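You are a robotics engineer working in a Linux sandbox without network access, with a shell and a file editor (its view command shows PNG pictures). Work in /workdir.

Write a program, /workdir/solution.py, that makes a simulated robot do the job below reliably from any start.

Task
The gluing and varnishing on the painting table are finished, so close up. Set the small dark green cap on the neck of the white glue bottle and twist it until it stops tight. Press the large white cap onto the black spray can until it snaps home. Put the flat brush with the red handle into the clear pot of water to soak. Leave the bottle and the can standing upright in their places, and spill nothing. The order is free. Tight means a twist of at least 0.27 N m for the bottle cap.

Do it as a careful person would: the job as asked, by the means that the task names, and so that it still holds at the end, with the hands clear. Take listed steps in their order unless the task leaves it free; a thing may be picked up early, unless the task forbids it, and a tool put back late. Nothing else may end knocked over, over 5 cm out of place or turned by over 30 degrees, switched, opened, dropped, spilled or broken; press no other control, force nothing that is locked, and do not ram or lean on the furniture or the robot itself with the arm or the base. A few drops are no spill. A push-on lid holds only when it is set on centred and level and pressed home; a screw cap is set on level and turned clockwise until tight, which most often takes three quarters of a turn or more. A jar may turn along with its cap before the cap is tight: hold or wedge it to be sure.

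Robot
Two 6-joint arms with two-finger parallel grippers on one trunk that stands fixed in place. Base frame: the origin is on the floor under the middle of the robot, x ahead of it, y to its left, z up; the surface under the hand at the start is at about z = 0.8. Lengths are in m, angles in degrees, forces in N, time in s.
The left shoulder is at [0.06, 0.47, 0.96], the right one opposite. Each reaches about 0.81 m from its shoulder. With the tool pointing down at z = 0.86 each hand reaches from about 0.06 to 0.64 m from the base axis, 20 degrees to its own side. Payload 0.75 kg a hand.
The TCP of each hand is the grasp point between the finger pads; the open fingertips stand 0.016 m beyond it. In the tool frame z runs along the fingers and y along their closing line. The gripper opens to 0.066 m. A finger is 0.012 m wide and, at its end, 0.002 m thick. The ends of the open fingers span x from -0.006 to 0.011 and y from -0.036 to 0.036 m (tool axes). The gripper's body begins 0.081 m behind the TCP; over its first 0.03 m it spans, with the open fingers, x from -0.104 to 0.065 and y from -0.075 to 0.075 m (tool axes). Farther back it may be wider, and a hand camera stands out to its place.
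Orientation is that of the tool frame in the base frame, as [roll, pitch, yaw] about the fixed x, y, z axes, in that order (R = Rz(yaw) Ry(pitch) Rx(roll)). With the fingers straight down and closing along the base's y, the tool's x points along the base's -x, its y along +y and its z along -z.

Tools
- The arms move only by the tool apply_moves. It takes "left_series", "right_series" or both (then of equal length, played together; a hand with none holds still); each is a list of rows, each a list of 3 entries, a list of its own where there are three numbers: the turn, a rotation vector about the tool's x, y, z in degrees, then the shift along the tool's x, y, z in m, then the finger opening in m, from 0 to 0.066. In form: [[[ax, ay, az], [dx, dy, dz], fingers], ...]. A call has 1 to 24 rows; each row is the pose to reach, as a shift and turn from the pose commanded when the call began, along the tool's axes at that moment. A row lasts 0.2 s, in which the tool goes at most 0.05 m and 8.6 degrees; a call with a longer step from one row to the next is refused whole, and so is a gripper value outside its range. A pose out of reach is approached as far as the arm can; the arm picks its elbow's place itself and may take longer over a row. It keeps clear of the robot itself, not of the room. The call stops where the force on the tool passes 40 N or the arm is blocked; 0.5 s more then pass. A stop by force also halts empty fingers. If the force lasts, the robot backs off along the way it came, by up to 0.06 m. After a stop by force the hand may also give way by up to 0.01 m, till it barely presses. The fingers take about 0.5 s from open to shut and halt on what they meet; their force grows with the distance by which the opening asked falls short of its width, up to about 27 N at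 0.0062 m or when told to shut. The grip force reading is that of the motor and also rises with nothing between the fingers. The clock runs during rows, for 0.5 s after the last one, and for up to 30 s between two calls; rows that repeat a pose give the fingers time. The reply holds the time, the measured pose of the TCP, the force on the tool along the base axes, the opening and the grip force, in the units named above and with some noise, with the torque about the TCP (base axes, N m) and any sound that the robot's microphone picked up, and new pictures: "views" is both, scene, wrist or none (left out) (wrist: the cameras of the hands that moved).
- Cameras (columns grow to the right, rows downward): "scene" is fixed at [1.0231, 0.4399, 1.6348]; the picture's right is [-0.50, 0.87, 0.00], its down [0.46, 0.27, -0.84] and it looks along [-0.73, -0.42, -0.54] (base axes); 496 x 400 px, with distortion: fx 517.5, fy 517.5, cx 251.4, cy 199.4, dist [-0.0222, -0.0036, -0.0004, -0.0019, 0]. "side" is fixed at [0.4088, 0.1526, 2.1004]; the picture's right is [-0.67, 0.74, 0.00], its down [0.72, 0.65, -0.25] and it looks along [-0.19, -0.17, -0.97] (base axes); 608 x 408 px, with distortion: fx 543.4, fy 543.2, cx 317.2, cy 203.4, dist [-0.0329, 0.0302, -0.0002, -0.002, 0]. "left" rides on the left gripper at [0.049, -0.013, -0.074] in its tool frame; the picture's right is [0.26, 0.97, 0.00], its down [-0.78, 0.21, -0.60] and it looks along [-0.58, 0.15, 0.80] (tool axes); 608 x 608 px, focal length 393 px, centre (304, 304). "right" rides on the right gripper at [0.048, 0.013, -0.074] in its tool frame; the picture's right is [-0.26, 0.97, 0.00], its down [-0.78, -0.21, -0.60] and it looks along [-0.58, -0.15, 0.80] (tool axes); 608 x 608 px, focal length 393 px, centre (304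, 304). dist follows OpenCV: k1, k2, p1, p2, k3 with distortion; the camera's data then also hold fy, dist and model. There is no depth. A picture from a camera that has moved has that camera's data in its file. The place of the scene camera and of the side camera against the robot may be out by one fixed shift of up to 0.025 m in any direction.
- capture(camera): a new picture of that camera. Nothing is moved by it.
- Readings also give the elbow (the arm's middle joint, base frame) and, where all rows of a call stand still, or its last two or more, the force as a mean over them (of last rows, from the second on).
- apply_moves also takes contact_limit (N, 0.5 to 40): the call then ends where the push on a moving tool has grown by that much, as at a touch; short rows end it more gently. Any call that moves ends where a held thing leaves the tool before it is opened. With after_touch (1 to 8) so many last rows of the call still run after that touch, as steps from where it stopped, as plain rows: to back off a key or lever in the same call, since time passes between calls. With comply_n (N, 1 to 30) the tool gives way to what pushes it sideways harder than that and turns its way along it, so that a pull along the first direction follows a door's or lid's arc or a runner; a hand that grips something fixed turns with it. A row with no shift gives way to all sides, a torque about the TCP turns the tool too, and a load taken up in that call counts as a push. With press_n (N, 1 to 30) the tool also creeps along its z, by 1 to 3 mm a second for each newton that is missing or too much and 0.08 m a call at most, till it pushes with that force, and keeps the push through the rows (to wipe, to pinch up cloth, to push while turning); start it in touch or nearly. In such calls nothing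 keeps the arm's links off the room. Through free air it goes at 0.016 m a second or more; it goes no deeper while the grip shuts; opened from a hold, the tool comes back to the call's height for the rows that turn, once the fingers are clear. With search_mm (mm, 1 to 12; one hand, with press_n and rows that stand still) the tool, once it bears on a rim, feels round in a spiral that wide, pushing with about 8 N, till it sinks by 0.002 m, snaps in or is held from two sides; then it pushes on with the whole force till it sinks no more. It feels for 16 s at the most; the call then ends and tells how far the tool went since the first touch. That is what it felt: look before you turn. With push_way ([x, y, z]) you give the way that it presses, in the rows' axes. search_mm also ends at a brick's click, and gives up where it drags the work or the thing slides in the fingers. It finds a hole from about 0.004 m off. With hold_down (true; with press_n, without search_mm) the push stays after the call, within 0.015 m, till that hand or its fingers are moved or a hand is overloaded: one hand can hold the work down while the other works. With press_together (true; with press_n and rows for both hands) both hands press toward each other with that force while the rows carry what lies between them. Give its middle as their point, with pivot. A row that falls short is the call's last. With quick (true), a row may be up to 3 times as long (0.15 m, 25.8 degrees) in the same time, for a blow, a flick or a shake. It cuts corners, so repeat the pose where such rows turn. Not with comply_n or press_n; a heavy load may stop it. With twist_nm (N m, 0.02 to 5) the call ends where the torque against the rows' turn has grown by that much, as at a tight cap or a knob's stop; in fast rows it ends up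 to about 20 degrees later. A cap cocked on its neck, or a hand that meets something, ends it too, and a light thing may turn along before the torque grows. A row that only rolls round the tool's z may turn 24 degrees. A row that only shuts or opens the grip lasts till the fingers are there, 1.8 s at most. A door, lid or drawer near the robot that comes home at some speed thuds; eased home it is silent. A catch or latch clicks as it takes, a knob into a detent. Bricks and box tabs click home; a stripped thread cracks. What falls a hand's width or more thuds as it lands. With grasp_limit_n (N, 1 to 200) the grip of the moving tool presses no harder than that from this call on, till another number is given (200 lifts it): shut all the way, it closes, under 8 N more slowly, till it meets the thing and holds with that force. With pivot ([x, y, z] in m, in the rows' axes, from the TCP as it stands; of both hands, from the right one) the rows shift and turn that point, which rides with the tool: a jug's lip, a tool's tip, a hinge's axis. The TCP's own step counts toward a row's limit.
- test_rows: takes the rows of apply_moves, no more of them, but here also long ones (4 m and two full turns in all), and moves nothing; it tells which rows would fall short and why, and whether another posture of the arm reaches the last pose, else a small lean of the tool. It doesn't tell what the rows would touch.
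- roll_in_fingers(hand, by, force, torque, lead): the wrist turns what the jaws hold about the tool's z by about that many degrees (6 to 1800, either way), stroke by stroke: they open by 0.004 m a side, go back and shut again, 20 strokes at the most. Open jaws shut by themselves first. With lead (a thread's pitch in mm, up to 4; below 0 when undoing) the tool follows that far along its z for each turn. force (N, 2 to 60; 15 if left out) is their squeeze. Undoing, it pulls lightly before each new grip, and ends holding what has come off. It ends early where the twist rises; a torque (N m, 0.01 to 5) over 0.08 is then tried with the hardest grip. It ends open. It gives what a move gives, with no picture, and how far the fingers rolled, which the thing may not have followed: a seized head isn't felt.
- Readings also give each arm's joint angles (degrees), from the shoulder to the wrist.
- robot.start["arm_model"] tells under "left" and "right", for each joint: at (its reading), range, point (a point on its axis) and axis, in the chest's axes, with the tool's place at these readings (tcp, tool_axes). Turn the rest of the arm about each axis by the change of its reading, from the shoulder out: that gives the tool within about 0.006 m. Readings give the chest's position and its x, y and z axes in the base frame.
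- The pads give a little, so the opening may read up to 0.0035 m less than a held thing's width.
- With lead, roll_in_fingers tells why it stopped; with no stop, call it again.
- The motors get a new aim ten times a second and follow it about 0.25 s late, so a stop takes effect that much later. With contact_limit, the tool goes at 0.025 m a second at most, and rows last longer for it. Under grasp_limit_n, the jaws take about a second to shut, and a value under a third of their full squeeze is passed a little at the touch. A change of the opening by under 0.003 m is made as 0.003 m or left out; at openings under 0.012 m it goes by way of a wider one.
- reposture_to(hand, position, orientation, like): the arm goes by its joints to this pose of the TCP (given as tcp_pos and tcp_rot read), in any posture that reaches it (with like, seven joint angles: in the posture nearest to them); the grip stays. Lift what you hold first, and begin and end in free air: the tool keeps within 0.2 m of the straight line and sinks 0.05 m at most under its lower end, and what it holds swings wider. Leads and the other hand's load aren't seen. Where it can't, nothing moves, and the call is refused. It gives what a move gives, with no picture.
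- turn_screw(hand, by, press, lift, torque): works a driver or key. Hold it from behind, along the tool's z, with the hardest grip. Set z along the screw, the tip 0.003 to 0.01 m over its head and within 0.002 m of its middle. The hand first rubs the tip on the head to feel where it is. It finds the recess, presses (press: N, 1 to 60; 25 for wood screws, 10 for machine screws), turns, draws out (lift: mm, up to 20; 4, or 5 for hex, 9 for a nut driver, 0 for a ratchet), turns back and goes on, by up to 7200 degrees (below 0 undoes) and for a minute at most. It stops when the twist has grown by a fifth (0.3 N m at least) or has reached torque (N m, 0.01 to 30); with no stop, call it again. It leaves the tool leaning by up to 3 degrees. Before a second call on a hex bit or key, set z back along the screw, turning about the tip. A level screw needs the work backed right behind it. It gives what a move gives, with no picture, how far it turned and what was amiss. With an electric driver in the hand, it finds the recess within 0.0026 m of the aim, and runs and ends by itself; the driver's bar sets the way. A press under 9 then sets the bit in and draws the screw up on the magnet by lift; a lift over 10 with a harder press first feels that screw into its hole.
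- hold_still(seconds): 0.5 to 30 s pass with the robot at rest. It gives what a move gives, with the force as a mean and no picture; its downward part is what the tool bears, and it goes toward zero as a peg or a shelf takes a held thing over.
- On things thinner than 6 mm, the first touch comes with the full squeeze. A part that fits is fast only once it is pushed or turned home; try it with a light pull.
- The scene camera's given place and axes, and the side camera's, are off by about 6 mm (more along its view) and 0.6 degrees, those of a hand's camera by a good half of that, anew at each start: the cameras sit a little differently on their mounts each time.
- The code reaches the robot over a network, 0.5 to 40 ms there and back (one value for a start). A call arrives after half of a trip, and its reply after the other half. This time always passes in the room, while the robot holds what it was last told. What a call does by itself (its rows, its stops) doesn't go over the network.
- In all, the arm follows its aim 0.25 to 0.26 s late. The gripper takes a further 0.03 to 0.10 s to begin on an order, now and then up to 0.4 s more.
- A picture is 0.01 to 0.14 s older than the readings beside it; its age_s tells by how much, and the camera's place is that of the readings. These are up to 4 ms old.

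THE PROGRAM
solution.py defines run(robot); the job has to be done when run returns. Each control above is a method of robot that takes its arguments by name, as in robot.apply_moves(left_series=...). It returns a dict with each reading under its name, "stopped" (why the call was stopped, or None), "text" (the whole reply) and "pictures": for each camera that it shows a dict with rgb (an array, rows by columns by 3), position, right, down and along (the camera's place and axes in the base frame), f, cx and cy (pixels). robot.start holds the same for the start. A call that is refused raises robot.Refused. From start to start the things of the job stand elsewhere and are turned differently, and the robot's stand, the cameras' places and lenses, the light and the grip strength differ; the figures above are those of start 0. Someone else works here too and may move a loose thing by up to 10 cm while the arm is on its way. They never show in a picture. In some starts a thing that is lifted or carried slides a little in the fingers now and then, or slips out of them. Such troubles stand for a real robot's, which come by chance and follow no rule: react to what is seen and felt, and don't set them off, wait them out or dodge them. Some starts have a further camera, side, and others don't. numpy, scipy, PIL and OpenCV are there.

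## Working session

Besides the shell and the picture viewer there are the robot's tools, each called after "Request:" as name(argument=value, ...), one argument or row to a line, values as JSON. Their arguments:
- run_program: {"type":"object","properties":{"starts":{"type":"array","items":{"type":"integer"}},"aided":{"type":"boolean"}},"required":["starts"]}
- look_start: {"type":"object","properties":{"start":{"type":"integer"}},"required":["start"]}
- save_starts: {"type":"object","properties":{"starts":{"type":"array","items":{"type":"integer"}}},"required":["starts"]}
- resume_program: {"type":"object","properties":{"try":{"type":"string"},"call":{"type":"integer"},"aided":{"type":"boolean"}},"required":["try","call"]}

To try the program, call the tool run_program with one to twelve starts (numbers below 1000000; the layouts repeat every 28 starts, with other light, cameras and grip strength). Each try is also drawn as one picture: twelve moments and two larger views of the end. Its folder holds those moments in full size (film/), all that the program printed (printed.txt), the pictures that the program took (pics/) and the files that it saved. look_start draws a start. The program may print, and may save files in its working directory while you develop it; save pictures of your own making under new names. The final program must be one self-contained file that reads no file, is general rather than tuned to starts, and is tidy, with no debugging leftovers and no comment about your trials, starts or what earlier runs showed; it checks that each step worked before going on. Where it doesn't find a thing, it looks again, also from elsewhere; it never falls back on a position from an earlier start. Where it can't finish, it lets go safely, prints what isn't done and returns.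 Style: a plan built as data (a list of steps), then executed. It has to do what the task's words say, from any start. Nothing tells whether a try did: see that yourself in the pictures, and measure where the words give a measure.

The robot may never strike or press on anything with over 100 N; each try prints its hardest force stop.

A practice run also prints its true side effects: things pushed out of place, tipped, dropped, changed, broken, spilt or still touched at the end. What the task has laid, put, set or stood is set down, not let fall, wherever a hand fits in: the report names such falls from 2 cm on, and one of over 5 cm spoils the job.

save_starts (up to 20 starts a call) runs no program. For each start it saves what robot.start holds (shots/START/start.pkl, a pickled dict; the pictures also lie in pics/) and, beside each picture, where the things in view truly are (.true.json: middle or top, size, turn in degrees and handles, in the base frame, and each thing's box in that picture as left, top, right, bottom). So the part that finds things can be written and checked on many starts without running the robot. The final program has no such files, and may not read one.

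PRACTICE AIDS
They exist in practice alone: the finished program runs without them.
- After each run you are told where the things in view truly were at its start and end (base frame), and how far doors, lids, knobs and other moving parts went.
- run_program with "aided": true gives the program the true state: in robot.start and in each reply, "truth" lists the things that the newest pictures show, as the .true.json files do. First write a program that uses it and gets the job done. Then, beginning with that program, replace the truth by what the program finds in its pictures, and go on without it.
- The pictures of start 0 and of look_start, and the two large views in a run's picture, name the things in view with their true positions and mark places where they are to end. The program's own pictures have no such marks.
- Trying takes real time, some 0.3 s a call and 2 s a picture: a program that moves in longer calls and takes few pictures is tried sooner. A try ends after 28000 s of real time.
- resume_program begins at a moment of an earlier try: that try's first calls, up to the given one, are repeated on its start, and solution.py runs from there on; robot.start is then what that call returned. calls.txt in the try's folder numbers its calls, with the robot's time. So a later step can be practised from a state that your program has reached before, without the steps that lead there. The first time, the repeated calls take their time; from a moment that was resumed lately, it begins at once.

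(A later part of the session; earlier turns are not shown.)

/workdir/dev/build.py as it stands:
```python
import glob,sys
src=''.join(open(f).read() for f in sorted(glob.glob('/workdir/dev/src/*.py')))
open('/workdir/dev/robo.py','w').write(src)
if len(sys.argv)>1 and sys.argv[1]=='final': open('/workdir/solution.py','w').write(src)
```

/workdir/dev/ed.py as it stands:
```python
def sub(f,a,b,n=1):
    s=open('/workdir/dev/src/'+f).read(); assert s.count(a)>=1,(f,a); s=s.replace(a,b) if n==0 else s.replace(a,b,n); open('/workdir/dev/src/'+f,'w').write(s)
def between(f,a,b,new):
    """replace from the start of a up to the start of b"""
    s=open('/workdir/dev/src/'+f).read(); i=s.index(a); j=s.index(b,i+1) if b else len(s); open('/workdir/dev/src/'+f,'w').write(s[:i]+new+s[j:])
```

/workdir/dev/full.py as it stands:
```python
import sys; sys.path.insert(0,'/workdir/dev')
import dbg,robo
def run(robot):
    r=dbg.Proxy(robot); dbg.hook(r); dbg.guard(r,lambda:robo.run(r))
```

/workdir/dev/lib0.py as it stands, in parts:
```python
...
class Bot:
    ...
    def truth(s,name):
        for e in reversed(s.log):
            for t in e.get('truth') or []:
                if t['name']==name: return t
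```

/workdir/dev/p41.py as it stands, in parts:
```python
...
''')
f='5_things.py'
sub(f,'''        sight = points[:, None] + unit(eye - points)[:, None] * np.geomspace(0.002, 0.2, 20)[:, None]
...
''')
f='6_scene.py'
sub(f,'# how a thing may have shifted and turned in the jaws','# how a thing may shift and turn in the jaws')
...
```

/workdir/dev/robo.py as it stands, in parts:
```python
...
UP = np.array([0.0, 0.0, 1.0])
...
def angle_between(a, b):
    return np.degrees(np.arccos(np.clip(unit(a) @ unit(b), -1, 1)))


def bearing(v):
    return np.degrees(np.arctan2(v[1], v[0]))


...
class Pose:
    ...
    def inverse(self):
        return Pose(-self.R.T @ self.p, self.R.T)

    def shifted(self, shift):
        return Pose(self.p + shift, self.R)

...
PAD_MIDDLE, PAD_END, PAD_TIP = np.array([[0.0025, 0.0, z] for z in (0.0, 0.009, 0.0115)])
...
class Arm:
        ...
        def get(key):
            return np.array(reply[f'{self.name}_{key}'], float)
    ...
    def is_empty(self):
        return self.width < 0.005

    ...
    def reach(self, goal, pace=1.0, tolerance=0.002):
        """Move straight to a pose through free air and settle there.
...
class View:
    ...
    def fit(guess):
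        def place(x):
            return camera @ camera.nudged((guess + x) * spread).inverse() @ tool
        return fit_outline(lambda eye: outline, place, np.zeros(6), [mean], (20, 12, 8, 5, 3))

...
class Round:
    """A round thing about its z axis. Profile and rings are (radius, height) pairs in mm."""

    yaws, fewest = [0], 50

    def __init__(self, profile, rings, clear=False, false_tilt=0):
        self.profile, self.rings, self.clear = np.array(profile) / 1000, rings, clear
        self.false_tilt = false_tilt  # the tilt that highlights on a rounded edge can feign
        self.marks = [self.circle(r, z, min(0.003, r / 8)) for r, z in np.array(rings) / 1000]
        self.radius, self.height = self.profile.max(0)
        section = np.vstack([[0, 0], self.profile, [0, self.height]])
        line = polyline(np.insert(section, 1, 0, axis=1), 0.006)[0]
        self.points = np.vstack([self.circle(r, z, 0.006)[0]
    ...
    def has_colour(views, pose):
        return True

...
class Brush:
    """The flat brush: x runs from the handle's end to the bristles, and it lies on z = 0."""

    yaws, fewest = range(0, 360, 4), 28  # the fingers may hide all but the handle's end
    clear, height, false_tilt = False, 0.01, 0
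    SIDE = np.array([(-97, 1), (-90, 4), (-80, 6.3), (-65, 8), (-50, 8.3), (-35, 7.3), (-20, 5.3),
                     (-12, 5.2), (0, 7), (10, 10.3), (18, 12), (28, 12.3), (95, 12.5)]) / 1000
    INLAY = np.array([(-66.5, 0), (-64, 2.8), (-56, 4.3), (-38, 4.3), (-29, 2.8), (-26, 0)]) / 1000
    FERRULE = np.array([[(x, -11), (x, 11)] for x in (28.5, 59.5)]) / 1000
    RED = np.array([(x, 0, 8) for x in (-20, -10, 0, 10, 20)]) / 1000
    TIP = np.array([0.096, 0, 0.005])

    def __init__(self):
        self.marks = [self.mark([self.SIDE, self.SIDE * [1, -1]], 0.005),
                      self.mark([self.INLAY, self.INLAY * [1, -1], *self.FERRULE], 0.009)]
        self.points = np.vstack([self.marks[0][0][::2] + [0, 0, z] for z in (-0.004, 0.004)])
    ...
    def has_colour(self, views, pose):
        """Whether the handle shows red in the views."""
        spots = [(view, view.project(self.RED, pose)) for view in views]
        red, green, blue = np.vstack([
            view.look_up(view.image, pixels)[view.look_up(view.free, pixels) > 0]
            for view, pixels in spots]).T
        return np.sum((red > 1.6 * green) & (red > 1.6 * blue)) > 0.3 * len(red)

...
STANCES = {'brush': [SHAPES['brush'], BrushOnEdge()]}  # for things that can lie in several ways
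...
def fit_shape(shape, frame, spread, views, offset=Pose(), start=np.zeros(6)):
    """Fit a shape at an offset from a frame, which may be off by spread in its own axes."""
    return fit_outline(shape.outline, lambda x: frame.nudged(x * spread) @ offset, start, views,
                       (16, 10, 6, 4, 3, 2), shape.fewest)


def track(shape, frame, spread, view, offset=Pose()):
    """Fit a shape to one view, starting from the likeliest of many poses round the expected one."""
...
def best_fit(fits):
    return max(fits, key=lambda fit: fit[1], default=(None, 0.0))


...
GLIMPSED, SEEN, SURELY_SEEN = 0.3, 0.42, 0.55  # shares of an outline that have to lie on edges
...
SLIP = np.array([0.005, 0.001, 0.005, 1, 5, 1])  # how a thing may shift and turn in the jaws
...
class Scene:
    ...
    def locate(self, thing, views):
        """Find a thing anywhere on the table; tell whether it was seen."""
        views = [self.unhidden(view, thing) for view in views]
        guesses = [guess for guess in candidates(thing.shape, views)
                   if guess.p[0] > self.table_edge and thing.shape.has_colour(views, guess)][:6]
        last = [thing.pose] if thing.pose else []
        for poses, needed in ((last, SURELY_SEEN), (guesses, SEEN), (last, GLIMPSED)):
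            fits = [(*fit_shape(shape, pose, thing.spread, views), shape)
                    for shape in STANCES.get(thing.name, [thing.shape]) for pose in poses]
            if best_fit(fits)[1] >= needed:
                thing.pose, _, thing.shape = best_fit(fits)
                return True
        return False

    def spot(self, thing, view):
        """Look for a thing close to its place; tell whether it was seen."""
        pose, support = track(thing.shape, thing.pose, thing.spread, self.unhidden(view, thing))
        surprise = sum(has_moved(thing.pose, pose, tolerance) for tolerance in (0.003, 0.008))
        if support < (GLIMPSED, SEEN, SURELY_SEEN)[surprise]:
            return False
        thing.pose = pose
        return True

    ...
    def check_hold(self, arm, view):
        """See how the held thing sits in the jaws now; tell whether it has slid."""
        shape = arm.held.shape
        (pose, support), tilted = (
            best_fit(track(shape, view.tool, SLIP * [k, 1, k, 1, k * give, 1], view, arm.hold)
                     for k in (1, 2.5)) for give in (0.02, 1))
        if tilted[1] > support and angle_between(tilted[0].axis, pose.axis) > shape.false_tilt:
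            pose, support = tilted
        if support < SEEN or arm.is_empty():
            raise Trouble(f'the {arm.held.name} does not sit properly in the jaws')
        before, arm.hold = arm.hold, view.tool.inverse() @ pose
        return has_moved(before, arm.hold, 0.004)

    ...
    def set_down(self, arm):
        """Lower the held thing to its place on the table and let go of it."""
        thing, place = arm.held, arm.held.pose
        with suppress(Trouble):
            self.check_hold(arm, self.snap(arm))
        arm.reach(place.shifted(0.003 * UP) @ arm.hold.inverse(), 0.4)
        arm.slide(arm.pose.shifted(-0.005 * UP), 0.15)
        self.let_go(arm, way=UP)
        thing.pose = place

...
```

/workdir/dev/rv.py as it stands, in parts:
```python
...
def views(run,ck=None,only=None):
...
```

```bash
cd /workdir/dev; cp -r src src_old8; cat > p49.py <<'EOF'
from ed import *
between('6_scene.py','        last = [thing.pose] if thing.pose else []','    def spot(self',
'''        last, leeway = [thing.pose] if thing.pose else [], thing.shape.leeway
        for poses, extra, needed in ((last, 0, SURELY_SEEN), (guesses, 0, SURELY_SEEN),
                                     (guesses, leeway, SEEN), (last, 0, GLIMPSED)):
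            fits = [(*fit_shape(shape, pose, thing.spread + extra, views), shape)
                    for shape in STANCES.get(thing.name, [thing.shape]) for pose in poses]
            best = best_fit(fit for fit in fits if thing.shape.has_colour(views, fit[0]))
            if best[1] >= needed:
                thing.pose, _, thing.shape = best
                return True
        return False

''')
between('6_scene.py','        shape = arm.held.shape\n        (pose, support), tilted','        if support < SEEN or arm.is_empty():',
'''        shape, expected = arm.held.shape, view.tool @ arm.hold

        def merit(fit):
            shift_mm = 1000 * np.linalg.norm(fit[0].p - expected.p)
            return fit[1] - shape.inertia * (shift_mm + angle_between(fit[0].axis, expected.axis))

        level, tilted = (
            max((track(shape, view.tool, SLIP * [k, 1, k, 1, k * give, 1], view, arm.hold)
                 for k in (1, 2.5)), key=merit) for give in (0.02, 1))
        is_tilted = angle_between(tilted[0].axis, level[0].axis) > shape.false_tilt
        pose, support = max(level, tilted, key=merit) if is_tilted else level
''')
sub('6_scene.py','''        arm.reach(place.shifted(0.003 * UP) @ arm.hold.inverse(), 0.4)
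''','''        goal = place.shifted(0.003 * UP) @ arm.hold.inverse()
        goal.p[2] += max(0, place.p[2] + 0.005 - goal([PAD_TIP])[0, 2])  # spare the fingertips
        arm.reach(goal, 0.4)
''')
sub('5_things.py','''    yaws, fewest = [0], 50
''','''    yaws, fewest, leeway, inertia = [0], 50, 0, 0
''')
sub('5_things.py','''    clear, height, false_tilt = False, 0.01, 0
''','''    clear, height, false_tilt = False, 0.01, 0
    leeway = np.array([0, 0, 0.006, 0, 4, 0])  # one end may rest on something
    inertia = 0.003  # the extra support that it takes to believe in a mm or a degree of slip
''')
EOF
python p49.py; python build.py; awk 'length>100' robo.py | head; grep -n "locate\|check_hold" dbg.py | head
```

```text
14:    loc=Scene.locate
15:    def locate(s,thing,views):
19:    Scene.locate=locate
23:        r.say('locate',thing.name,1,ok,'sup',round(sup,2),'p',p.p,'moved',np.round((p.p-b.p)*1e3,1),'err',t and np.round((p.p[:2]-t[0][:2])*1e3,1))
27:    ch=Scene.check_hold
28:    def check_hold(s,arm,view):
35:    Scene.check_hold=check_hold
```

```bash
cd /workdir/dev; cat t25.py; cat rv.py; ls /workdir/runs | tail -12
```

```text
from rv import *
def test(run,a,b,ck):
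    d='/workdir/runs/'+run
    J,V=views(run,d+'/'+ck+'.pkl',only=set(range(a,b+1)))
    br=J.things['brush']; br.shape=SHAPES['brush']; W=[J.unhidden(v,br) for v in V.values()][-14:]
    G=[(i,g) for i,g in enumerate(candidates(br.shape,W,400)) if g.p[0]>J.table_edge and br.shape.has_colour(W,g)]
    T=[v.truth['small brush'] for v in W if 'small brush' in v.truth][0]
    o=[]
    for i,g in G[:3]+[(-1,Pose([T['centre'][0],T['centre'][1],.8],turn('z',T['yaw'])))]:
        f=[fit_shape(s,g,br.spread,W) for s in STANCES['brush']]; w=fit_shape(br.shape,g,br.spread+[0,0,.006,6,4,0],W)
        o.append('%d d%.0f %.2f/%.2f wide %.2f z%.3f t%.0f c%d'%(i,1e3*np.linalg.norm(g.p[:2]-T['centre'][:2]),f[0][1],f[1][1],w[1],w[0].p[2],angle_between(w[0].axis,UP),br.shape.has_colour(W,g)))
    print(run,len(W),T['centre'][2],T['tilt'],' | '.join(o),flush=True)
for a,b in ((59,93),(98,134),(142,176),(180,216),(225,263),(266,300)): test('048_start156',a,b,'ck_093')
for s in (131,146,147,148,149): test('042_start%d'%s,0,33,sorted(glob.glob('/workdir/runs/042_start%d/ck_*'%s))[1].split('/')[-1][:-4])
"""views of a dev run, with the calibration of its checkpoint"""
from dbg import *
import glob,json,re
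from PIL import Image
def views(run,ck=None,only=None):
    run='/workdir/runs/'+run; log=pickle.load(open(run+'/log.pkl','rb'))
    J=pickle.load(open(ck or sorted(glob.glob(run+'/ck_*.pkl'))[0],'rb'))[0]
    fs=sorted(f for f in glob.glob(run+'/pics/*.png') if not f.split('/')[-1].startswith('000')); V={}; k=0
    for l in log:
        if 'left_tcp_pos' in l:
            for a in J.arms: a.read(l)
        if l['call']=='capture':
            k+=1
            if only is not None and l['n'] not in only: continue
            (c,p),=l['pictures'].items(); p=dict(p,rgb=np.array(Image.open(fs[k-1]).convert('RGB')))
            v=View(getattr(J,c),p); v.cover_fingers(); v.truth={t['name']:t for t in l.get('truth') or []}; V[l['n']]=v
    return J,V
045_start153
046_start147
046_start148
046_start149
046_start152
047_start147
047_start148
047_start149
048_start148
048_start149
048_start152
048_start156
```

```bash
cd /workdir/dev; export OMP_NUM_THREADS=1; cat > t26.py <<'EOF'
from rv import *
import time
def test(run,a,b,ck):
    d='/workdir/runs/'+run
    J,V=views(run,d+'/'+ck+'.pkl',only=set(range(a,b+1)))
    br=J.things['brush']; br.shape=SHAPES['brush']; W=list(V.values())[-14:]
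    T=[v.truth['small brush'] for v in W if 'small brush' in v.truth][0]
    for x in J.arms: x.held=None
    t=time.time(); ok=J.locate(br,W)
    print(run,len(W),T['centre'],T['tilt'],T['yaw'],'->',ok,type(br.shape).__name__,np.round(br.pose.p,3),'%.0f %.0f'%(bearing(br.pose.R[:,0]),angle_between(br.pose.axis,UP)),'%.1fs'%(time.time()-t),flush=True)
for a,b in ((59,93),(98,134),(142,176),(180,216),(225,263),(266,300)): test('048_start156',a,b,'ck_093')
for s in (131,146,147,148,149): test('042_start%d'%s,0,33,sorted(glob.glob('/workdir/runs/042_start%d/ck_*'%s))[1].split('/')[-1][:-4])
EOF
timeout 550 python t26.py
```

```text
048_start156 14 [0.462, 0.185, 0.815] 8 -7.0 -> True Brush [0.465 0.191 0.811] -6 8 5.7s
048_start156 14 [0.462, 0.185, 0.815] 8 -7.0 -> False Brush [0.295 0.114 0.801] 91 0 3.8s
048_start156 14 [0.462, 0.185, 0.815] 8 -7.0 -> True Brush [0.465 0.191 0.81 ] -6 8 5.6s
048_start156 14 [0.462, 0.185, 0.815] 8 -7.0 -> True Brush [0.465 0.191 0.811] -7 7 5.5s
048_start156 14 [0.462, 0.185, 0.815] 8 -7.0 -> False Brush [0.295 0.114 0.801] 91 0 4.5s
048_start156 14 [0.462, 0.185, 0.815] 8 -7.0 -> True Brush [0.465 0.191 0.81 ] -6 8 5.1s
042_start131 14 [0.313, -0.068, 0.805] 0 -99.0 -> True Brush [ 0.314 -0.062  0.8  ] -99 0 3.8s
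042_start146 14 [0.246, -0.034, 0.805] 0 -74.0 -> True Brush [ 0.242 -0.033  0.801] -75 0 3.8s
042_start147 14 [0.369, -0.005, 0.805] 0 10.0 -> True Brush [ 0.364 -0.003  0.8  ] 11 0 3.9s
042_start148 14 [0.321, -0.095, 0.805] 0 -110.0 -> True Brush [ 0.322 -0.092  0.8  ] -110 0 3.8s
042_start149 14 [0.333, -0.093, 0.805] 0 -84.0 -> True Brush [ 0.333 -0.091  0.801] -83 0 4.2s
```

```bash
cd /workdir/dev; cp full.py ../solution.py; cat rep.py
```

```text
"""short report of dev runs"""
import sys,glob,re
for d in sorted(sum([glob.glob('/workdir/runs/'+a+'*') for a in sys.argv[1:]],[])):
    print('#####',d.split('/')[-1]); L=open(d+'/dev.txt').read().split('\n')
    for l in L:
        m=re.search(r'sup (\S+)',l); p=re.search(r'presence .* (0\.\d+|1\.0) \(',l)
        if any(k in l for k in('!!!!!','REFUSED','Traceback','Error','END','False',' >> ','make_safe')) and 'heard: snap' not in l or (m and float(m[1])<(.45 if 'LOCATE' in l else .55)) or (p and 'capped' in l and float(p[1])<.6): print(l[:200])
    print(open(d+'/printed.txt').read().strip()[-600:])
```

Request:
run_program(
  starts=[157,158,159,160,161,162,163,164,165,166,167,168],
  aided=true,
)

```text
start 157: the program ran to its end; ended at 1219 s after 577 calls; force stops 0; side effects: brush small was dropped, not set down; picture: runs/049_start157/film.png
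truly, at the start (base frame, m): glue bottle middle [0.394, 0.174, 0.878], turned 144.0 degrees; spray can middle [0.381, -0.137, 0.905], turned 122.0 degrees; small brush middle [0.249, -0.15, 0.805], turned -69.0 degrees; brush pot middle [0.385, -0.001, 0.86], turned -15.0 degrees; spray nozzle middle [0.381, -0.137, 1.022], slid to -0.0 (shut 0.0, open 0.003); bottle cap middle [0.29, 0.13, 0.809], turned -90.0 degrees; spray can cap middle [0.31, -0.31, 0.827], turned -90.0 degrees
truly, at the end (base frame, m): glue bottle middle [0.295, 0.214, 0.878], turned 144.0 degrees; spray can middle [0.381, -0.137, 0.905], turned 122.0 degrees; small brush middle [0.439, 0.147, 0.807], turned 89.0 degrees; brush pot middle [0.385, -0.001, 0.86], turned -15.0 degrees; bottle cap middle [0.295, 0.214, 0.951], turned 3.0 degrees; spray can cap middle [0.381, -0.137, 1.016], turned -77.0 degrees; spray nozzle middle [0.381, -0.137, 1.022], slid to -0.0 (shut 0.0, open 0.003)
truly, parts that move: spray nozzle slides from 0 (shut) to 3 (open) mm: -0 at the start, -0 to -0 on the way, -0 at the end
Trouble while trying to put the brush into the pot: stopped in row 4 (left hand): the held thing left the tool; the commanded pose is now the measured one.
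Trouble while trying to put the brush into the pot: there is no spot with room to work on the brush.
Trouble while trying to put the brush into the pot: there is no spot with room to work on the brush.
Trouble while trying to put the brush into the pot: there is no spot with room to work on the brush.
Trouble while trying to put the brush into the pot: there is no spot with room to work on the brush.
Trouble while trying to put the brush into the pot: there is no spot with room to work on the brush.
Trouble while trying to put the glue bottle back in its place: there is no clear way for the bottle.
Trouble while trying to put the glue bottle back in its place: there is no clear way for the bottle.
Trouble while trying to put the glue bottle back in its place: there is no clear way for the bottle.
Trouble while trying to put the glue bottle back in its place: there is no clear way for the bottle.
Trouble while trying to put the glue bottle back in its place: there is no clear way for the bottle.
Trouble while trying to put the glue bottle back in its place: there is no clear way for the bottle.
Not done: put the brush into the pot; put the glue bottle back in its place.

start 158: the program ran to its end; ended at 595 s after 381 calls; force stops 0; side effects: none; picture: runs/049_start158/film.png
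truly, at the start (base frame, m): glue bottle middle [0.477, 0.208, 0.878], turned 145.0 degrees; spray can middle [0.508, -0.228, 0.905], turned 54.0 degrees; small brush middle [0.347, -0.024, 0.805], turned 94.0 degrees; brush pot middle [0.459, -0.08, 0.86], turned 106.0 degrees; spray nozzle middle [0.508, -0.228, 1.022], slid to -0.0 (shut 0.0, open 0.003); bottle cap middle [0.39, 0.13, 0.809], turned -90.0 degrees; spray can cap middle [0.41, -0.31, 0.827], turned -90.0 degrees
truly, at the end (base frame, m): glue bottle middle [0.477, 0.21, 0.878], turned 145.0 degrees; spray can middle [0.508, -0.228, 0.905], turned 54.0 degrees; small brush middle [0.478, -0.063, 0.895], turned -135.0 degrees; brush pot middle [0.459, -0.08, 0.86], turned 106.0 degrees; spray can cap middle [0.508, -0.228, 1.016], turned -66.0 degrees; spray nozzle middle [0.508, -0.228, 1.022], slid to -0.0 (shut 0.0, open 0.003); bottle cap middle [0.477, 0.21, 0.951], turned -24.0 degrees
truly, parts that move: spray nozzle slides from 0 (shut) to 3 (open) mm: -0 at the start, -0 to -0 on the way, -0 at the end
Trouble while trying to put the brush into the pot: there is no clear way for the brush.
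The painting table is closed up.

start 159: the program ran to its end; ended at 464 s after 316 calls; force stops 0; side effects: none; picture: runs/049_start159/film.png
truly, at the start (base frame, m): glue bottle middle [0.484, 0.021, 0.878], turned -132.0 degrees; spray can middle [0.387, -0.221, 0.905], turned 23.0 degrees; small brush middle [0.313, -0.068, 0.805], turned -99.0 degrees; brush pot middle [0.472, -0.097, 0.86], turned -148.0 degrees; spray nozzle middle [0.387, -0.221, 1.022], slid to -0.0 (shut 0.0, open 0.003); bottle cap middle [0.39, 0.13, 0.809], turned -90.0 degrees; spray can cap middle [0.41, -0.31, 0.827], turned -90.0 degrees
truly, at the end (base frame, m): glue bottle middle [0.486, 0.015, 0.878], turned -133.0 degrees; spray can middle [0.387, -0.221, 0.905], turned 24.0 degrees; small brush middle [0.498, -0.107, 0.897], turned 169.0 degrees; brush pot middle [0.472, -0.097, 0.86], turned -148.0 degrees; spray can cap middle [0.387, -0.221, 1.016], turned -97.0 degrees; spray nozzle middle [0.387, -0.221, 1.022], slid to -0.0 (shut 0.0, open 0.003); bottle cap middle [0.486, 0.015, 0.951], turned 118.0 degrees
truly, parts that move: spray nozzle slides from 0 (shut) to 3 (open) mm: -0 at the start, -0 to -0 on the way, -0 at the end
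The painting table is closed up.

start 160: the program ran to its end; ended at 558 s after 352 calls; force stops 0; side effects: none; picture: runs/049_start160/film.png
truly, at the start (base frame, m): glue bottle middle [0.457, 0.194, 0.878], turned -48.0 degrees; spray can middle [0.459, -0.193, 0.905], turned 5.0 degrees; small brush middle [0.311, -0.117, 0.805], turned 53.0 degrees; brush pot middle [0.454, -0.002, 0.86], turned 72.0 degrees; spray nozzle middle [0.459, -0.193, 1.022], slid to -0.0 (shut 0.0, open 0.003); spray can cap middle [0.36, -0.26, 0.827], turned -90.0 degrees; bottle cap middle [0.34, 0.18, 0.809], turned -90.0 degrees
truly, at the end (base frame, m): glue bottle middle [0.457, 0.192, 0.878], turned -47.0 degrees; spray can middle [0.46, -0.193, 0.905], turned 5.0 degrees; small brush middle [0.473, 0.017, 0.896], turned -130.0 degrees; brush pot middle [0.454, -0.002, 0.86], turned 72.0 degrees; spray can cap middle [0.46, -0.193, 1.016], turned -43.0 degrees; spray nozzle middle [0.46, -0.193, 1.022], slid to -0.0 (shut 0.0, open 0.003); bottle cap middle [0.457, 0.192, 0.951], turned 51.0 degrees
truly, parts that move: spray nozzle slides from 0 (shut) to 3 (open) mm: -0 at the start, -0 to -0 on the way, -0 at the end
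Trouble while trying to put the brush into the pot: the brush is not where it was.
The painting table is closed up.

start 161: the program ran to its end; ended at 945 s after 633 calls; force stops 0; side effects: none; picture: runs/049_start161/film.png
truly, at the start (base frame, m): glue bottle middle [0.42, 0.261, 0.878], turned -51.0 degrees; spray can middle [0.394, -0.049, 0.905], turned 99.0 degrees; small brush middle [0.267, 0.023, 0.805], turned -102.0 degrees; brush pot middle [0.434, 0.117, 0.86], turned -127.0 degrees; spray nozzle middle [0.394, -0.049, 1.022], slid to -0.0 (shut 0.0, open 0.003); spray can cap middle [0.36, -0.21, 0.827], turned -90.0 degrees; bottle cap middle [0.34, 0.23, 0.809], turned -90.0 degrees
truly, at the end (base frame, m): glue bottle middle [0.421, 0.263, 0.878], turned -52.0 degrees; spray can middle [0.394, -0.049, 0.905], turned 99.0 degrees; small brush middle [0.452, 0.095, 0.897], turned 121.0 degrees; brush pot middle [0.434, 0.117, 0.86], turned -127.0 degrees; bottle cap middle [0.421, 0.263, 0.951], turned 175.0 degrees; spray can cap middle [0.394, -0.049, 1.016], turned -81.0 degrees; spray nozzle middle [0.394, -0.049, 1.022], slid to -0.0 (shut 0.0, open 0.003)
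truly, parts that move: spray nozzle slides from 0 (shut) to 3 (open) mm: -0 at the start, -0 to -0 on the way, -0 at the end
Trouble while trying to set the green cap on the glue bottle: stopped in row 4 (left hand): the held thing left the tool; the commanded pose is now the measured one.
Trouble while trying to set the green cap on the glue bottle: the bottle cap did not slip over the neck.
The painting table is closed up.

start 162: the program ran to its end; ended at 491 s after 312 calls; force stops 0; side effects: none; picture: runs/049_start162/film.png
truly, at the start (base frame, m): glue bottle middle [0.395, 0.199, 0.878], turned -148.0 degrees; spray can middle [0.282, -0.17, 0.905], turned -90.0 degrees; small brush middle [0.244, 0.031, 0.805], turned 101.0 degrees; brush pot middle [0.364, 0.014, 0.86], turned -13.0 degrees; spray nozzle middle [0.282, -0.17, 1.022], slid to -0.0 (shut 0.0, open 0.003); bottle cap middle [0.29, 0.18, 0.809], turned -90.0 degrees; spray can cap middle [0.31, -0.26, 0.827], turned -90.0 degrees
truly, at the end (base frame, m): glue bottle middle [0.397, 0.199, 0.878], turned -156.0 degrees; spray can middle [0.282, -0.17, 0.905], turned -90.0 degrees; small brush middle [0.375, -0.012, 0.897], turned 106.0 degrees; brush pot middle [0.364, 0.014, 0.86], turned -13.0 degrees; spray can cap middle [0.282, -0.17, 1.016], turned -99.0 degrees; spray nozzle middle [0.282, -0.17, 1.022], slid to -0.0 (shut 0.0, open 0.003); bottle cap middle [0.397, 0.199, 0.951], turned 67.0 degrees
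truly, parts that move: spray nozzle slides from 0 (shut) to 3 (open) mm: -0 at the start, -0 to -0 on the way, -0 at the end
The painting table is closed up.

start 163: the program ran to its end; ended at 394 s after 246 calls; force stops 0; side effects: none; picture: runs/049_start163/film.png
truly, at the start (base frame, m): glue bottle middle [0.43, 0.081, 0.878], turned 84.0 degrees; spray can middle [0.466, -0.232, 0.905], turned -168.0 degrees; small brush middle [0.286, -0.073, 0.805], turned 118.0 degrees; brush pot middle [0.441, -0.108, 0.86], turned -152.0 degrees; spray nozzle middle [0.466, -0.232, 1.022], slid to -0.0 (shut 0.0, open 0.003); bottle cap middle [0.34, 0.18, 0.809], turned -90.0 degrees; spray can cap middle [0.36, -0.26, 0.827], turned -90.0 degrees
truly, at the end (base frame, m): glue bottle middle [0.429, 0.084, 0.878], turned 79.0 degrees; spray can middle [0.466, -0.232, 0.905], turned -169.0 degrees; small brush middle [0.448, -0.098, 0.887], turned -119.0 degrees; brush pot middle [0.441, -0.108, 0.86], turned -152.0 degrees; spray can cap middle [0.466, -0.232, 1.016], turned -125.0 degrees; spray nozzle middle [0.466, -0.232, 1.022], slid to -0.0 (shut 0.0, open 0.003); bottle cap middle [0.429, 0.084, 0.951], turned 152.0 degrees
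truly, parts that move: spray nozzle slides from 0 (shut) to 3 (open) mm: -0 at the start, -0 to -0 on the way, -0 at the end
The painting table is closed up.

start 164: the program ran to its end; ended at 642 s after 407 calls; force stops 0; side effects: none; picture: runs/049_start164/film.png
truly, at the start (base frame, m): glue bottle middle [0.47, 0.273, 0.878], turned -98.0 degrees; spray can middle [0.449, -0.132, 0.905], turned 12.0 degrees; small brush middle [0.276, 0.167, 0.805], turned 95.0 degrees; brush pot middle [0.374, 0.012, 0.86], turned -61.0 degrees; spray nozzle middle [0.449, -0.132, 1.022], slid to -0.0 (shut 0.0, open 0.003); bottle cap middle [0.34, 0.28, 0.809], turned -90.0 degrees; spray can cap middle [0.36, -0.16, 0.827], turned -90.0 degrees
truly, at the end (base frame, m): glue bottle middle [0.471, 0.272, 0.878], turned -103.0 degrees; spray can middle [0.449, -0.132, 0.905], turned 12.0 degrees; small brush middle [0.378, 0.0, 0.887], turned 108.0 degrees; brush pot middle [0.374, 0.012, 0.86], turned -61.0 degrees; bottle cap middle [0.471, 0.272, 0.951], turned 79.0 degrees; spray can cap middle [0.449, -0.132, 1.016], turned -122.0 degrees; spray nozzle middle [0.449, -0.132, 1.022], slid to -0.0 (shut 0.0, open 0.003)
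truly, parts that move: spray nozzle slides from 0 (shut) to 3 (open) mm: -0 at the start, -0 to -0 on the way, -0 at the end
Trouble while trying to put the brush into the pot: the left hand has no room to work.
The painting table is closed up.

start 165: the program ran to its end; ended at 436 s after 289 calls; force stops 0; side effects: none; picture: runs/049_start165/film.png
truly, at the start (base frame, m): glue bottle middle [0.419, 0.208, 0.878], turned -30.0 degrees; spray can middle [0.381, -0.153, 0.905], turned 68.0 degrees; small brush middle [0.314, 0.046, 0.805], turned -53.0 degrees; brush pot middle [0.454, 0.002, 0.86], turned -98.0 degrees; spray nozzle middle [0.381, -0.153, 1.022], slid to -0.0 (shut 0.0, open 0.003); bottle cap middle [0.34, 0.18, 0.809], turned -90.0 degrees; spray can cap middle [0.36, -0.26, 0.827], turned -90.0 degrees
truly, at the end (base frame, m): glue bottle middle [0.419, 0.209, 0.878], turned -32.0 degrees; spray can middle [0.382, -0.153, 0.905], turned 68.0 degrees; small brush middle [0.458, -0.011, 0.887], turned 106.0 degrees; brush pot middle [0.454, 0.002, 0.86], turned -98.0 degrees; spray can cap middle [0.382, -0.153, 1.016], turned -71.0 degrees; spray nozzle middle [0.382, -0.153, 1.022], slid to -0.0 (shut 0.0, open 0.003); bottle cap middle [0.419, 0.209, 0.951], turned 137.0 degrees
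truly, parts that move: spray nozzle slides from 0 (shut) to 3 (open) mm: -0 at the start, -0 to -0 on the way, -0 at the end
The painting table is closed up.

start 166: the program ran to its end; ended at 804 s after 489 calls; force stops 0; side effects: none; picture: runs/049_start166/film.png
truly, at the start (base frame, m): glue bottle middle [0.36, 0.246, 0.878], turned -67.0 degrees; spray can middle [0.388, -0.163, 0.905], turned -156.0 degrees; small brush middle [0.261, 0.135, 0.805], turned -82.0 degrees; brush pot middle [0.405, -0.004, 0.86], turned 118.0 degrees; spray nozzle middle [0.388, -0.163, 1.022], slid to -0.0 (shut 0.0, open 0.003); bottle cap middle [0.34, 0.18, 0.809], turned -90.0 degrees; spray can cap middle [0.36, -0.26, 0.827], turned -90.0 degrees
truly, at the end (base frame, m): glue bottle middle [0.363, 0.24, 0.878], turned -73.0 degrees; spray can middle [0.388, -0.163, 0.905], turned -156.0 degrees; small brush middle [0.412, -0.026, 0.893], turned 111.0 degrees; brush pot middle [0.405, -0.004, 0.86], turned 118.0 degrees; bottle cap middle [0.363, 0.24, 0.951], turned 73.0 degrees; spray can cap middle [0.388, -0.163, 1.016], turned -62.0 degrees; spray nozzle middle [0.388, -0.163, 1.022], slid to -0.0 (shut 0.0, open 0.003)
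truly, parts that move: spray nozzle slides from 0 (shut) to 3 (open) mm: -0 at the start, -0 to -0 on the way, -0 at the end
Trouble while trying to put the brush into the pot: stopped in row 9 (left hand): the held thing left the tool; the commanded pose is now the measured one.
Trouble while trying to put the brush into the pot: the brush is not where it was.
Trouble while trying to put the glue bottle back in its place: stopped in row 5 (left hand): the held thing left the tool; the commanded pose is now the measured one.
The painting table is closed up.

start 167: the program ran to its end; ended at 850 s after 549 calls; force stops 0; side effects: none; picture: runs/049_start167/film.png
truly, at the start (base frame, m): glue bottle middle [0.409, 0.252, 0.878], turned -137.0 degrees; spray can middle [0.415, -0.23, 0.905], turned -10.0 degrees; small brush middle [0.261, -0.044, 0.805], turned 101.0 degrees; brush pot middle [0.38, -0.029, 0.86], turned 46.0 degrees; spray nozzle middle [0.415, -0.23, 1.022], slid to -0.0 (shut 0.0, open 0.003); spray can cap middle [0.31, -0.26, 0.827], turned -90.0 degrees; bottle cap middle [0.29, 0.18, 0.809], turned -90.0 degrees
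truly, at the end (base frame, m): glue bottle middle [0.411, 0.249, 0.878], turned -138.0 degrees; spray can middle [0.41, -0.225, 0.905], turned -9.0 degrees; small brush middle [0.389, -0.019, 0.887], turned -136.0 degrees; brush pot middle [0.38, -0.029, 0.86], turned 46.0 degrees; spray can cap middle [0.41, -0.225, 1.016], turned -120.0 degrees; spray nozzle middle [0.41, -0.225, 1.022], slid to -0.0 (shut 0.0, open 0.003); bottle cap middle [0.411, 0.249, 0.951], turned 107.0 degrees
truly, parts that move: spray nozzle slides from 0 (shut) to 3 (open) mm: -0 at the start, -0 to -0 on the way, -0 at the end
Trouble while trying to put the brush into the pot: stopped in row 18 (right hand): the held thing left the tool; the commanded pose is now the measured one.
Trouble while trying to put the brush into the pot: there is no clear way for the brush.
The painting table is closed up.

start 168: the program ran to its end; ended at 349 s after 203 calls; force stops 0; side effects: none; picture: runs/049_start168/film.png
truly, at the start (base frame, m): glue bottle middle [0.346, 0.194, 0.878], turned 95.0 degrees; spray can middle [0.325, -0.206, 0.905], turned 14.0 degrees; small brush middle [0.27, -0.053, 0.805], turned -90.0 degrees; brush pot middle [0.364, -0.086, 0.86], turned -105.0 degrees; spray nozzle middle [0.325, -0.206, 1.022], slid to -0.0 (shut 0.0, open 0.003); spray can cap middle [0.31, -0.31, 0.827], turned -90.0 degrees; bottle cap middle [0.29, 0.13, 0.809], turned -90.0 degrees
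truly, at the end (base frame, m): glue bottle middle [0.349, 0.191, 0.878], turned 88.0 degrees; spray can middle [0.325, -0.206, 0.905], turned 14.0 degrees; small brush middle [0.389, -0.096, 0.896], turned 164.0 degrees; brush pot middle [0.364, -0.086, 0.86], turned -105.0 degrees; spray can cap middle [0.325, -0.206, 1.016], turned -79.0 degrees; spray nozzle middle [0.325, -0.206, 1.022], slid to -0.0 (shut 0.0, open 0.003); bottle cap middle [0.349, 0.191, 0.951], turned 41.0 degrees
truly, parts that move: spray nozzle slides from 0 (shut) to 3 (open) mm: -0 at the start, -0 to -0 on the way, -0 at the end
The painting table is closed up.
```

```bash
cd /workdir/dev; python rep.py 049_start157 049_start161 049_start158 049_start164 049_start166 049_start167 | cut -c1-190 | grep -v "^Trouble" | head -120
```

```text
##### 049_start157
 95    >> apply_moves ['heard: thud', 'stopped in row 4 (left hand): the held thing left the tool; the commanded pose is now the measured one']
 95 !!!!! Trouble('stopped in row 4 (left hand): the held thing left the tool; the commanded pose is now the measured one')
 95 ===== make_safe 190.2
135 !!!!! Trouble('there is no spot with room to work on the brush')
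135 ===== make_safe 265.9
171 !!!!! Trouble('there is no spot with room to work on the brush')
171 ===== make_safe 364.3
203 !!!!! Trouble('there is no spot with room to work on the brush')
203 ===== make_safe 456.3
237 !!!!! Trouble('there is no spot with room to work on the brush')
237 ===== make_safe 550.8
273 !!!!! Trouble('there is no spot with room to work on the brush')
273 ===== make_safe 649.2
409 !!!!! Trouble('there is no clear way for the bottle')
409 ===== make_safe 864.3
441 !!!!! Trouble('there is no clear way for the bottle')
441 ===== make_safe 926.0
475 !!!!! Trouble('there is no clear way for the bottle')
475 ===== make_safe 999.4
511 !!!!! Trouble('there is no clear way for the bottle')
511 ===== make_safe 1078.9
543 !!!!! Trouble('there is no clear way for the bottle')
543 ===== make_safe 1148.0
577 !!!!! Trouble('there is no clear way for the bottle')
577 ===== make_safe 1219.1
577 END 1219.1 grip 26.8 26.8
ay for the bottle.
Not done: put the brush into the pot; put the glue bottle back in its place.
##### 049_start158
 79 !!!!! Trouble('there is no clear way for the brush')
 79 ===== make_safe 152.7
288 locate bottle 1 True sup 0.48 p [0.3406, 0.2076, 0.7979] moved [0.7, -0.3, -0.3] err [2.6, 0.6]
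332    >> apply_moves ["left hand out of reach, approached as far as the arm can: row 1 (row 1: the arm can't take that pose from this posture; short by 0.0 m and 3.0 degrees)"]
381 END 595.0 grip 33.5 33.9
The painting table is closed up.
##### 049_start161
128    >> apply_moves ['stopped in row 4 (left hand): the held thing left the tool; the commanded pose is now the measured one']
128 !!!!! Trouble('stopped in row 4 (left hand): the held thing left the tool; the commanded pose is now the measured one')
128 ===== make_safe 229.0
397 !!!!! Trouble('the bottle cap did not slip over the neck')
397 ===== make_safe 595.1
530 locate bottle 1 True sup 0.5 p [0.3256, 0.1422, 0.8007] moved [-0.6, 5.7, -1.1] err [-0.4, 5.2]
633 END 945.0 grip 33.8 33.5
The painting table is closed up.
##### 049_start164
 72 locate brush 1 False sup 0.3 p [0.2544, 0.1551, 0.8006] moved [-21.5, -12.3, 0.6] err [-44.6, 41.1]
107 !!!!! Trouble('the left hand has no room to work')
107 ===== make_safe 215.4
357    >> apply_moves ["left hand out of reach, approached as far as the arm can: row 1 (row 1: the arm can't take that pose from this posture; short by 0.0 m and 3.0 degrees)"]
407 END 641.7 grip 26.9 27.1
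The painting table is closed up.
##### 049_start166
 47 locate can 1 True sup 0.54 p [0.3864, -0.1638, 0.7981] moved [1.0, 2.3, -0.7] err [-1.6, -0.8]
 79    >> apply_moves ['stopped in row 9 (left hand): the held thing left the tool; the commanded pose is now the measured one']
 79 !!!!! Trouble('stopped in row 9 (left hand): the held thing left the tool; the commanded pose is now the measured one')
 79 ===== make_safe 156.0
125 locate brush 1 False sup 0.23 p [0.2492, 0.1746, 0.801] moved [-5.1, 14.3, 0.1] err [-44.8, 76.6]
125 !!!!! Trouble('the brush is not where it was')
125 ===== make_safe 255.8
412    >> apply_moves ['stopped in row 5 (left hand): the held thing left the tool; the commanded pose is now the measured one']
412 !!!!! Trouble('stopped in row 5 (left hand): the held thing left the tool; the commanded pose is now the measured one')
412 ===== make_safe 686.6
489 END 804.4 grip 33.8 33.7
The painting table is closed up.
##### 049_start167
 86    >> apply_moves ['stopped in row 18 (right hand): the held thing left the tool; the commanded pose is now the measured one']
 86 !!!!! Trouble('stopped in row 18 (right hand): the held thing left the tool; the commanded pose is now the measured one')
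 86 ===== make_safe 165.7
146 !!!!! Trouble('there is no clear way for the brush')
146 ===== make_safe 283.1
549 END 849.9 grip 26.7 26.7
The painting table is closed up.
```

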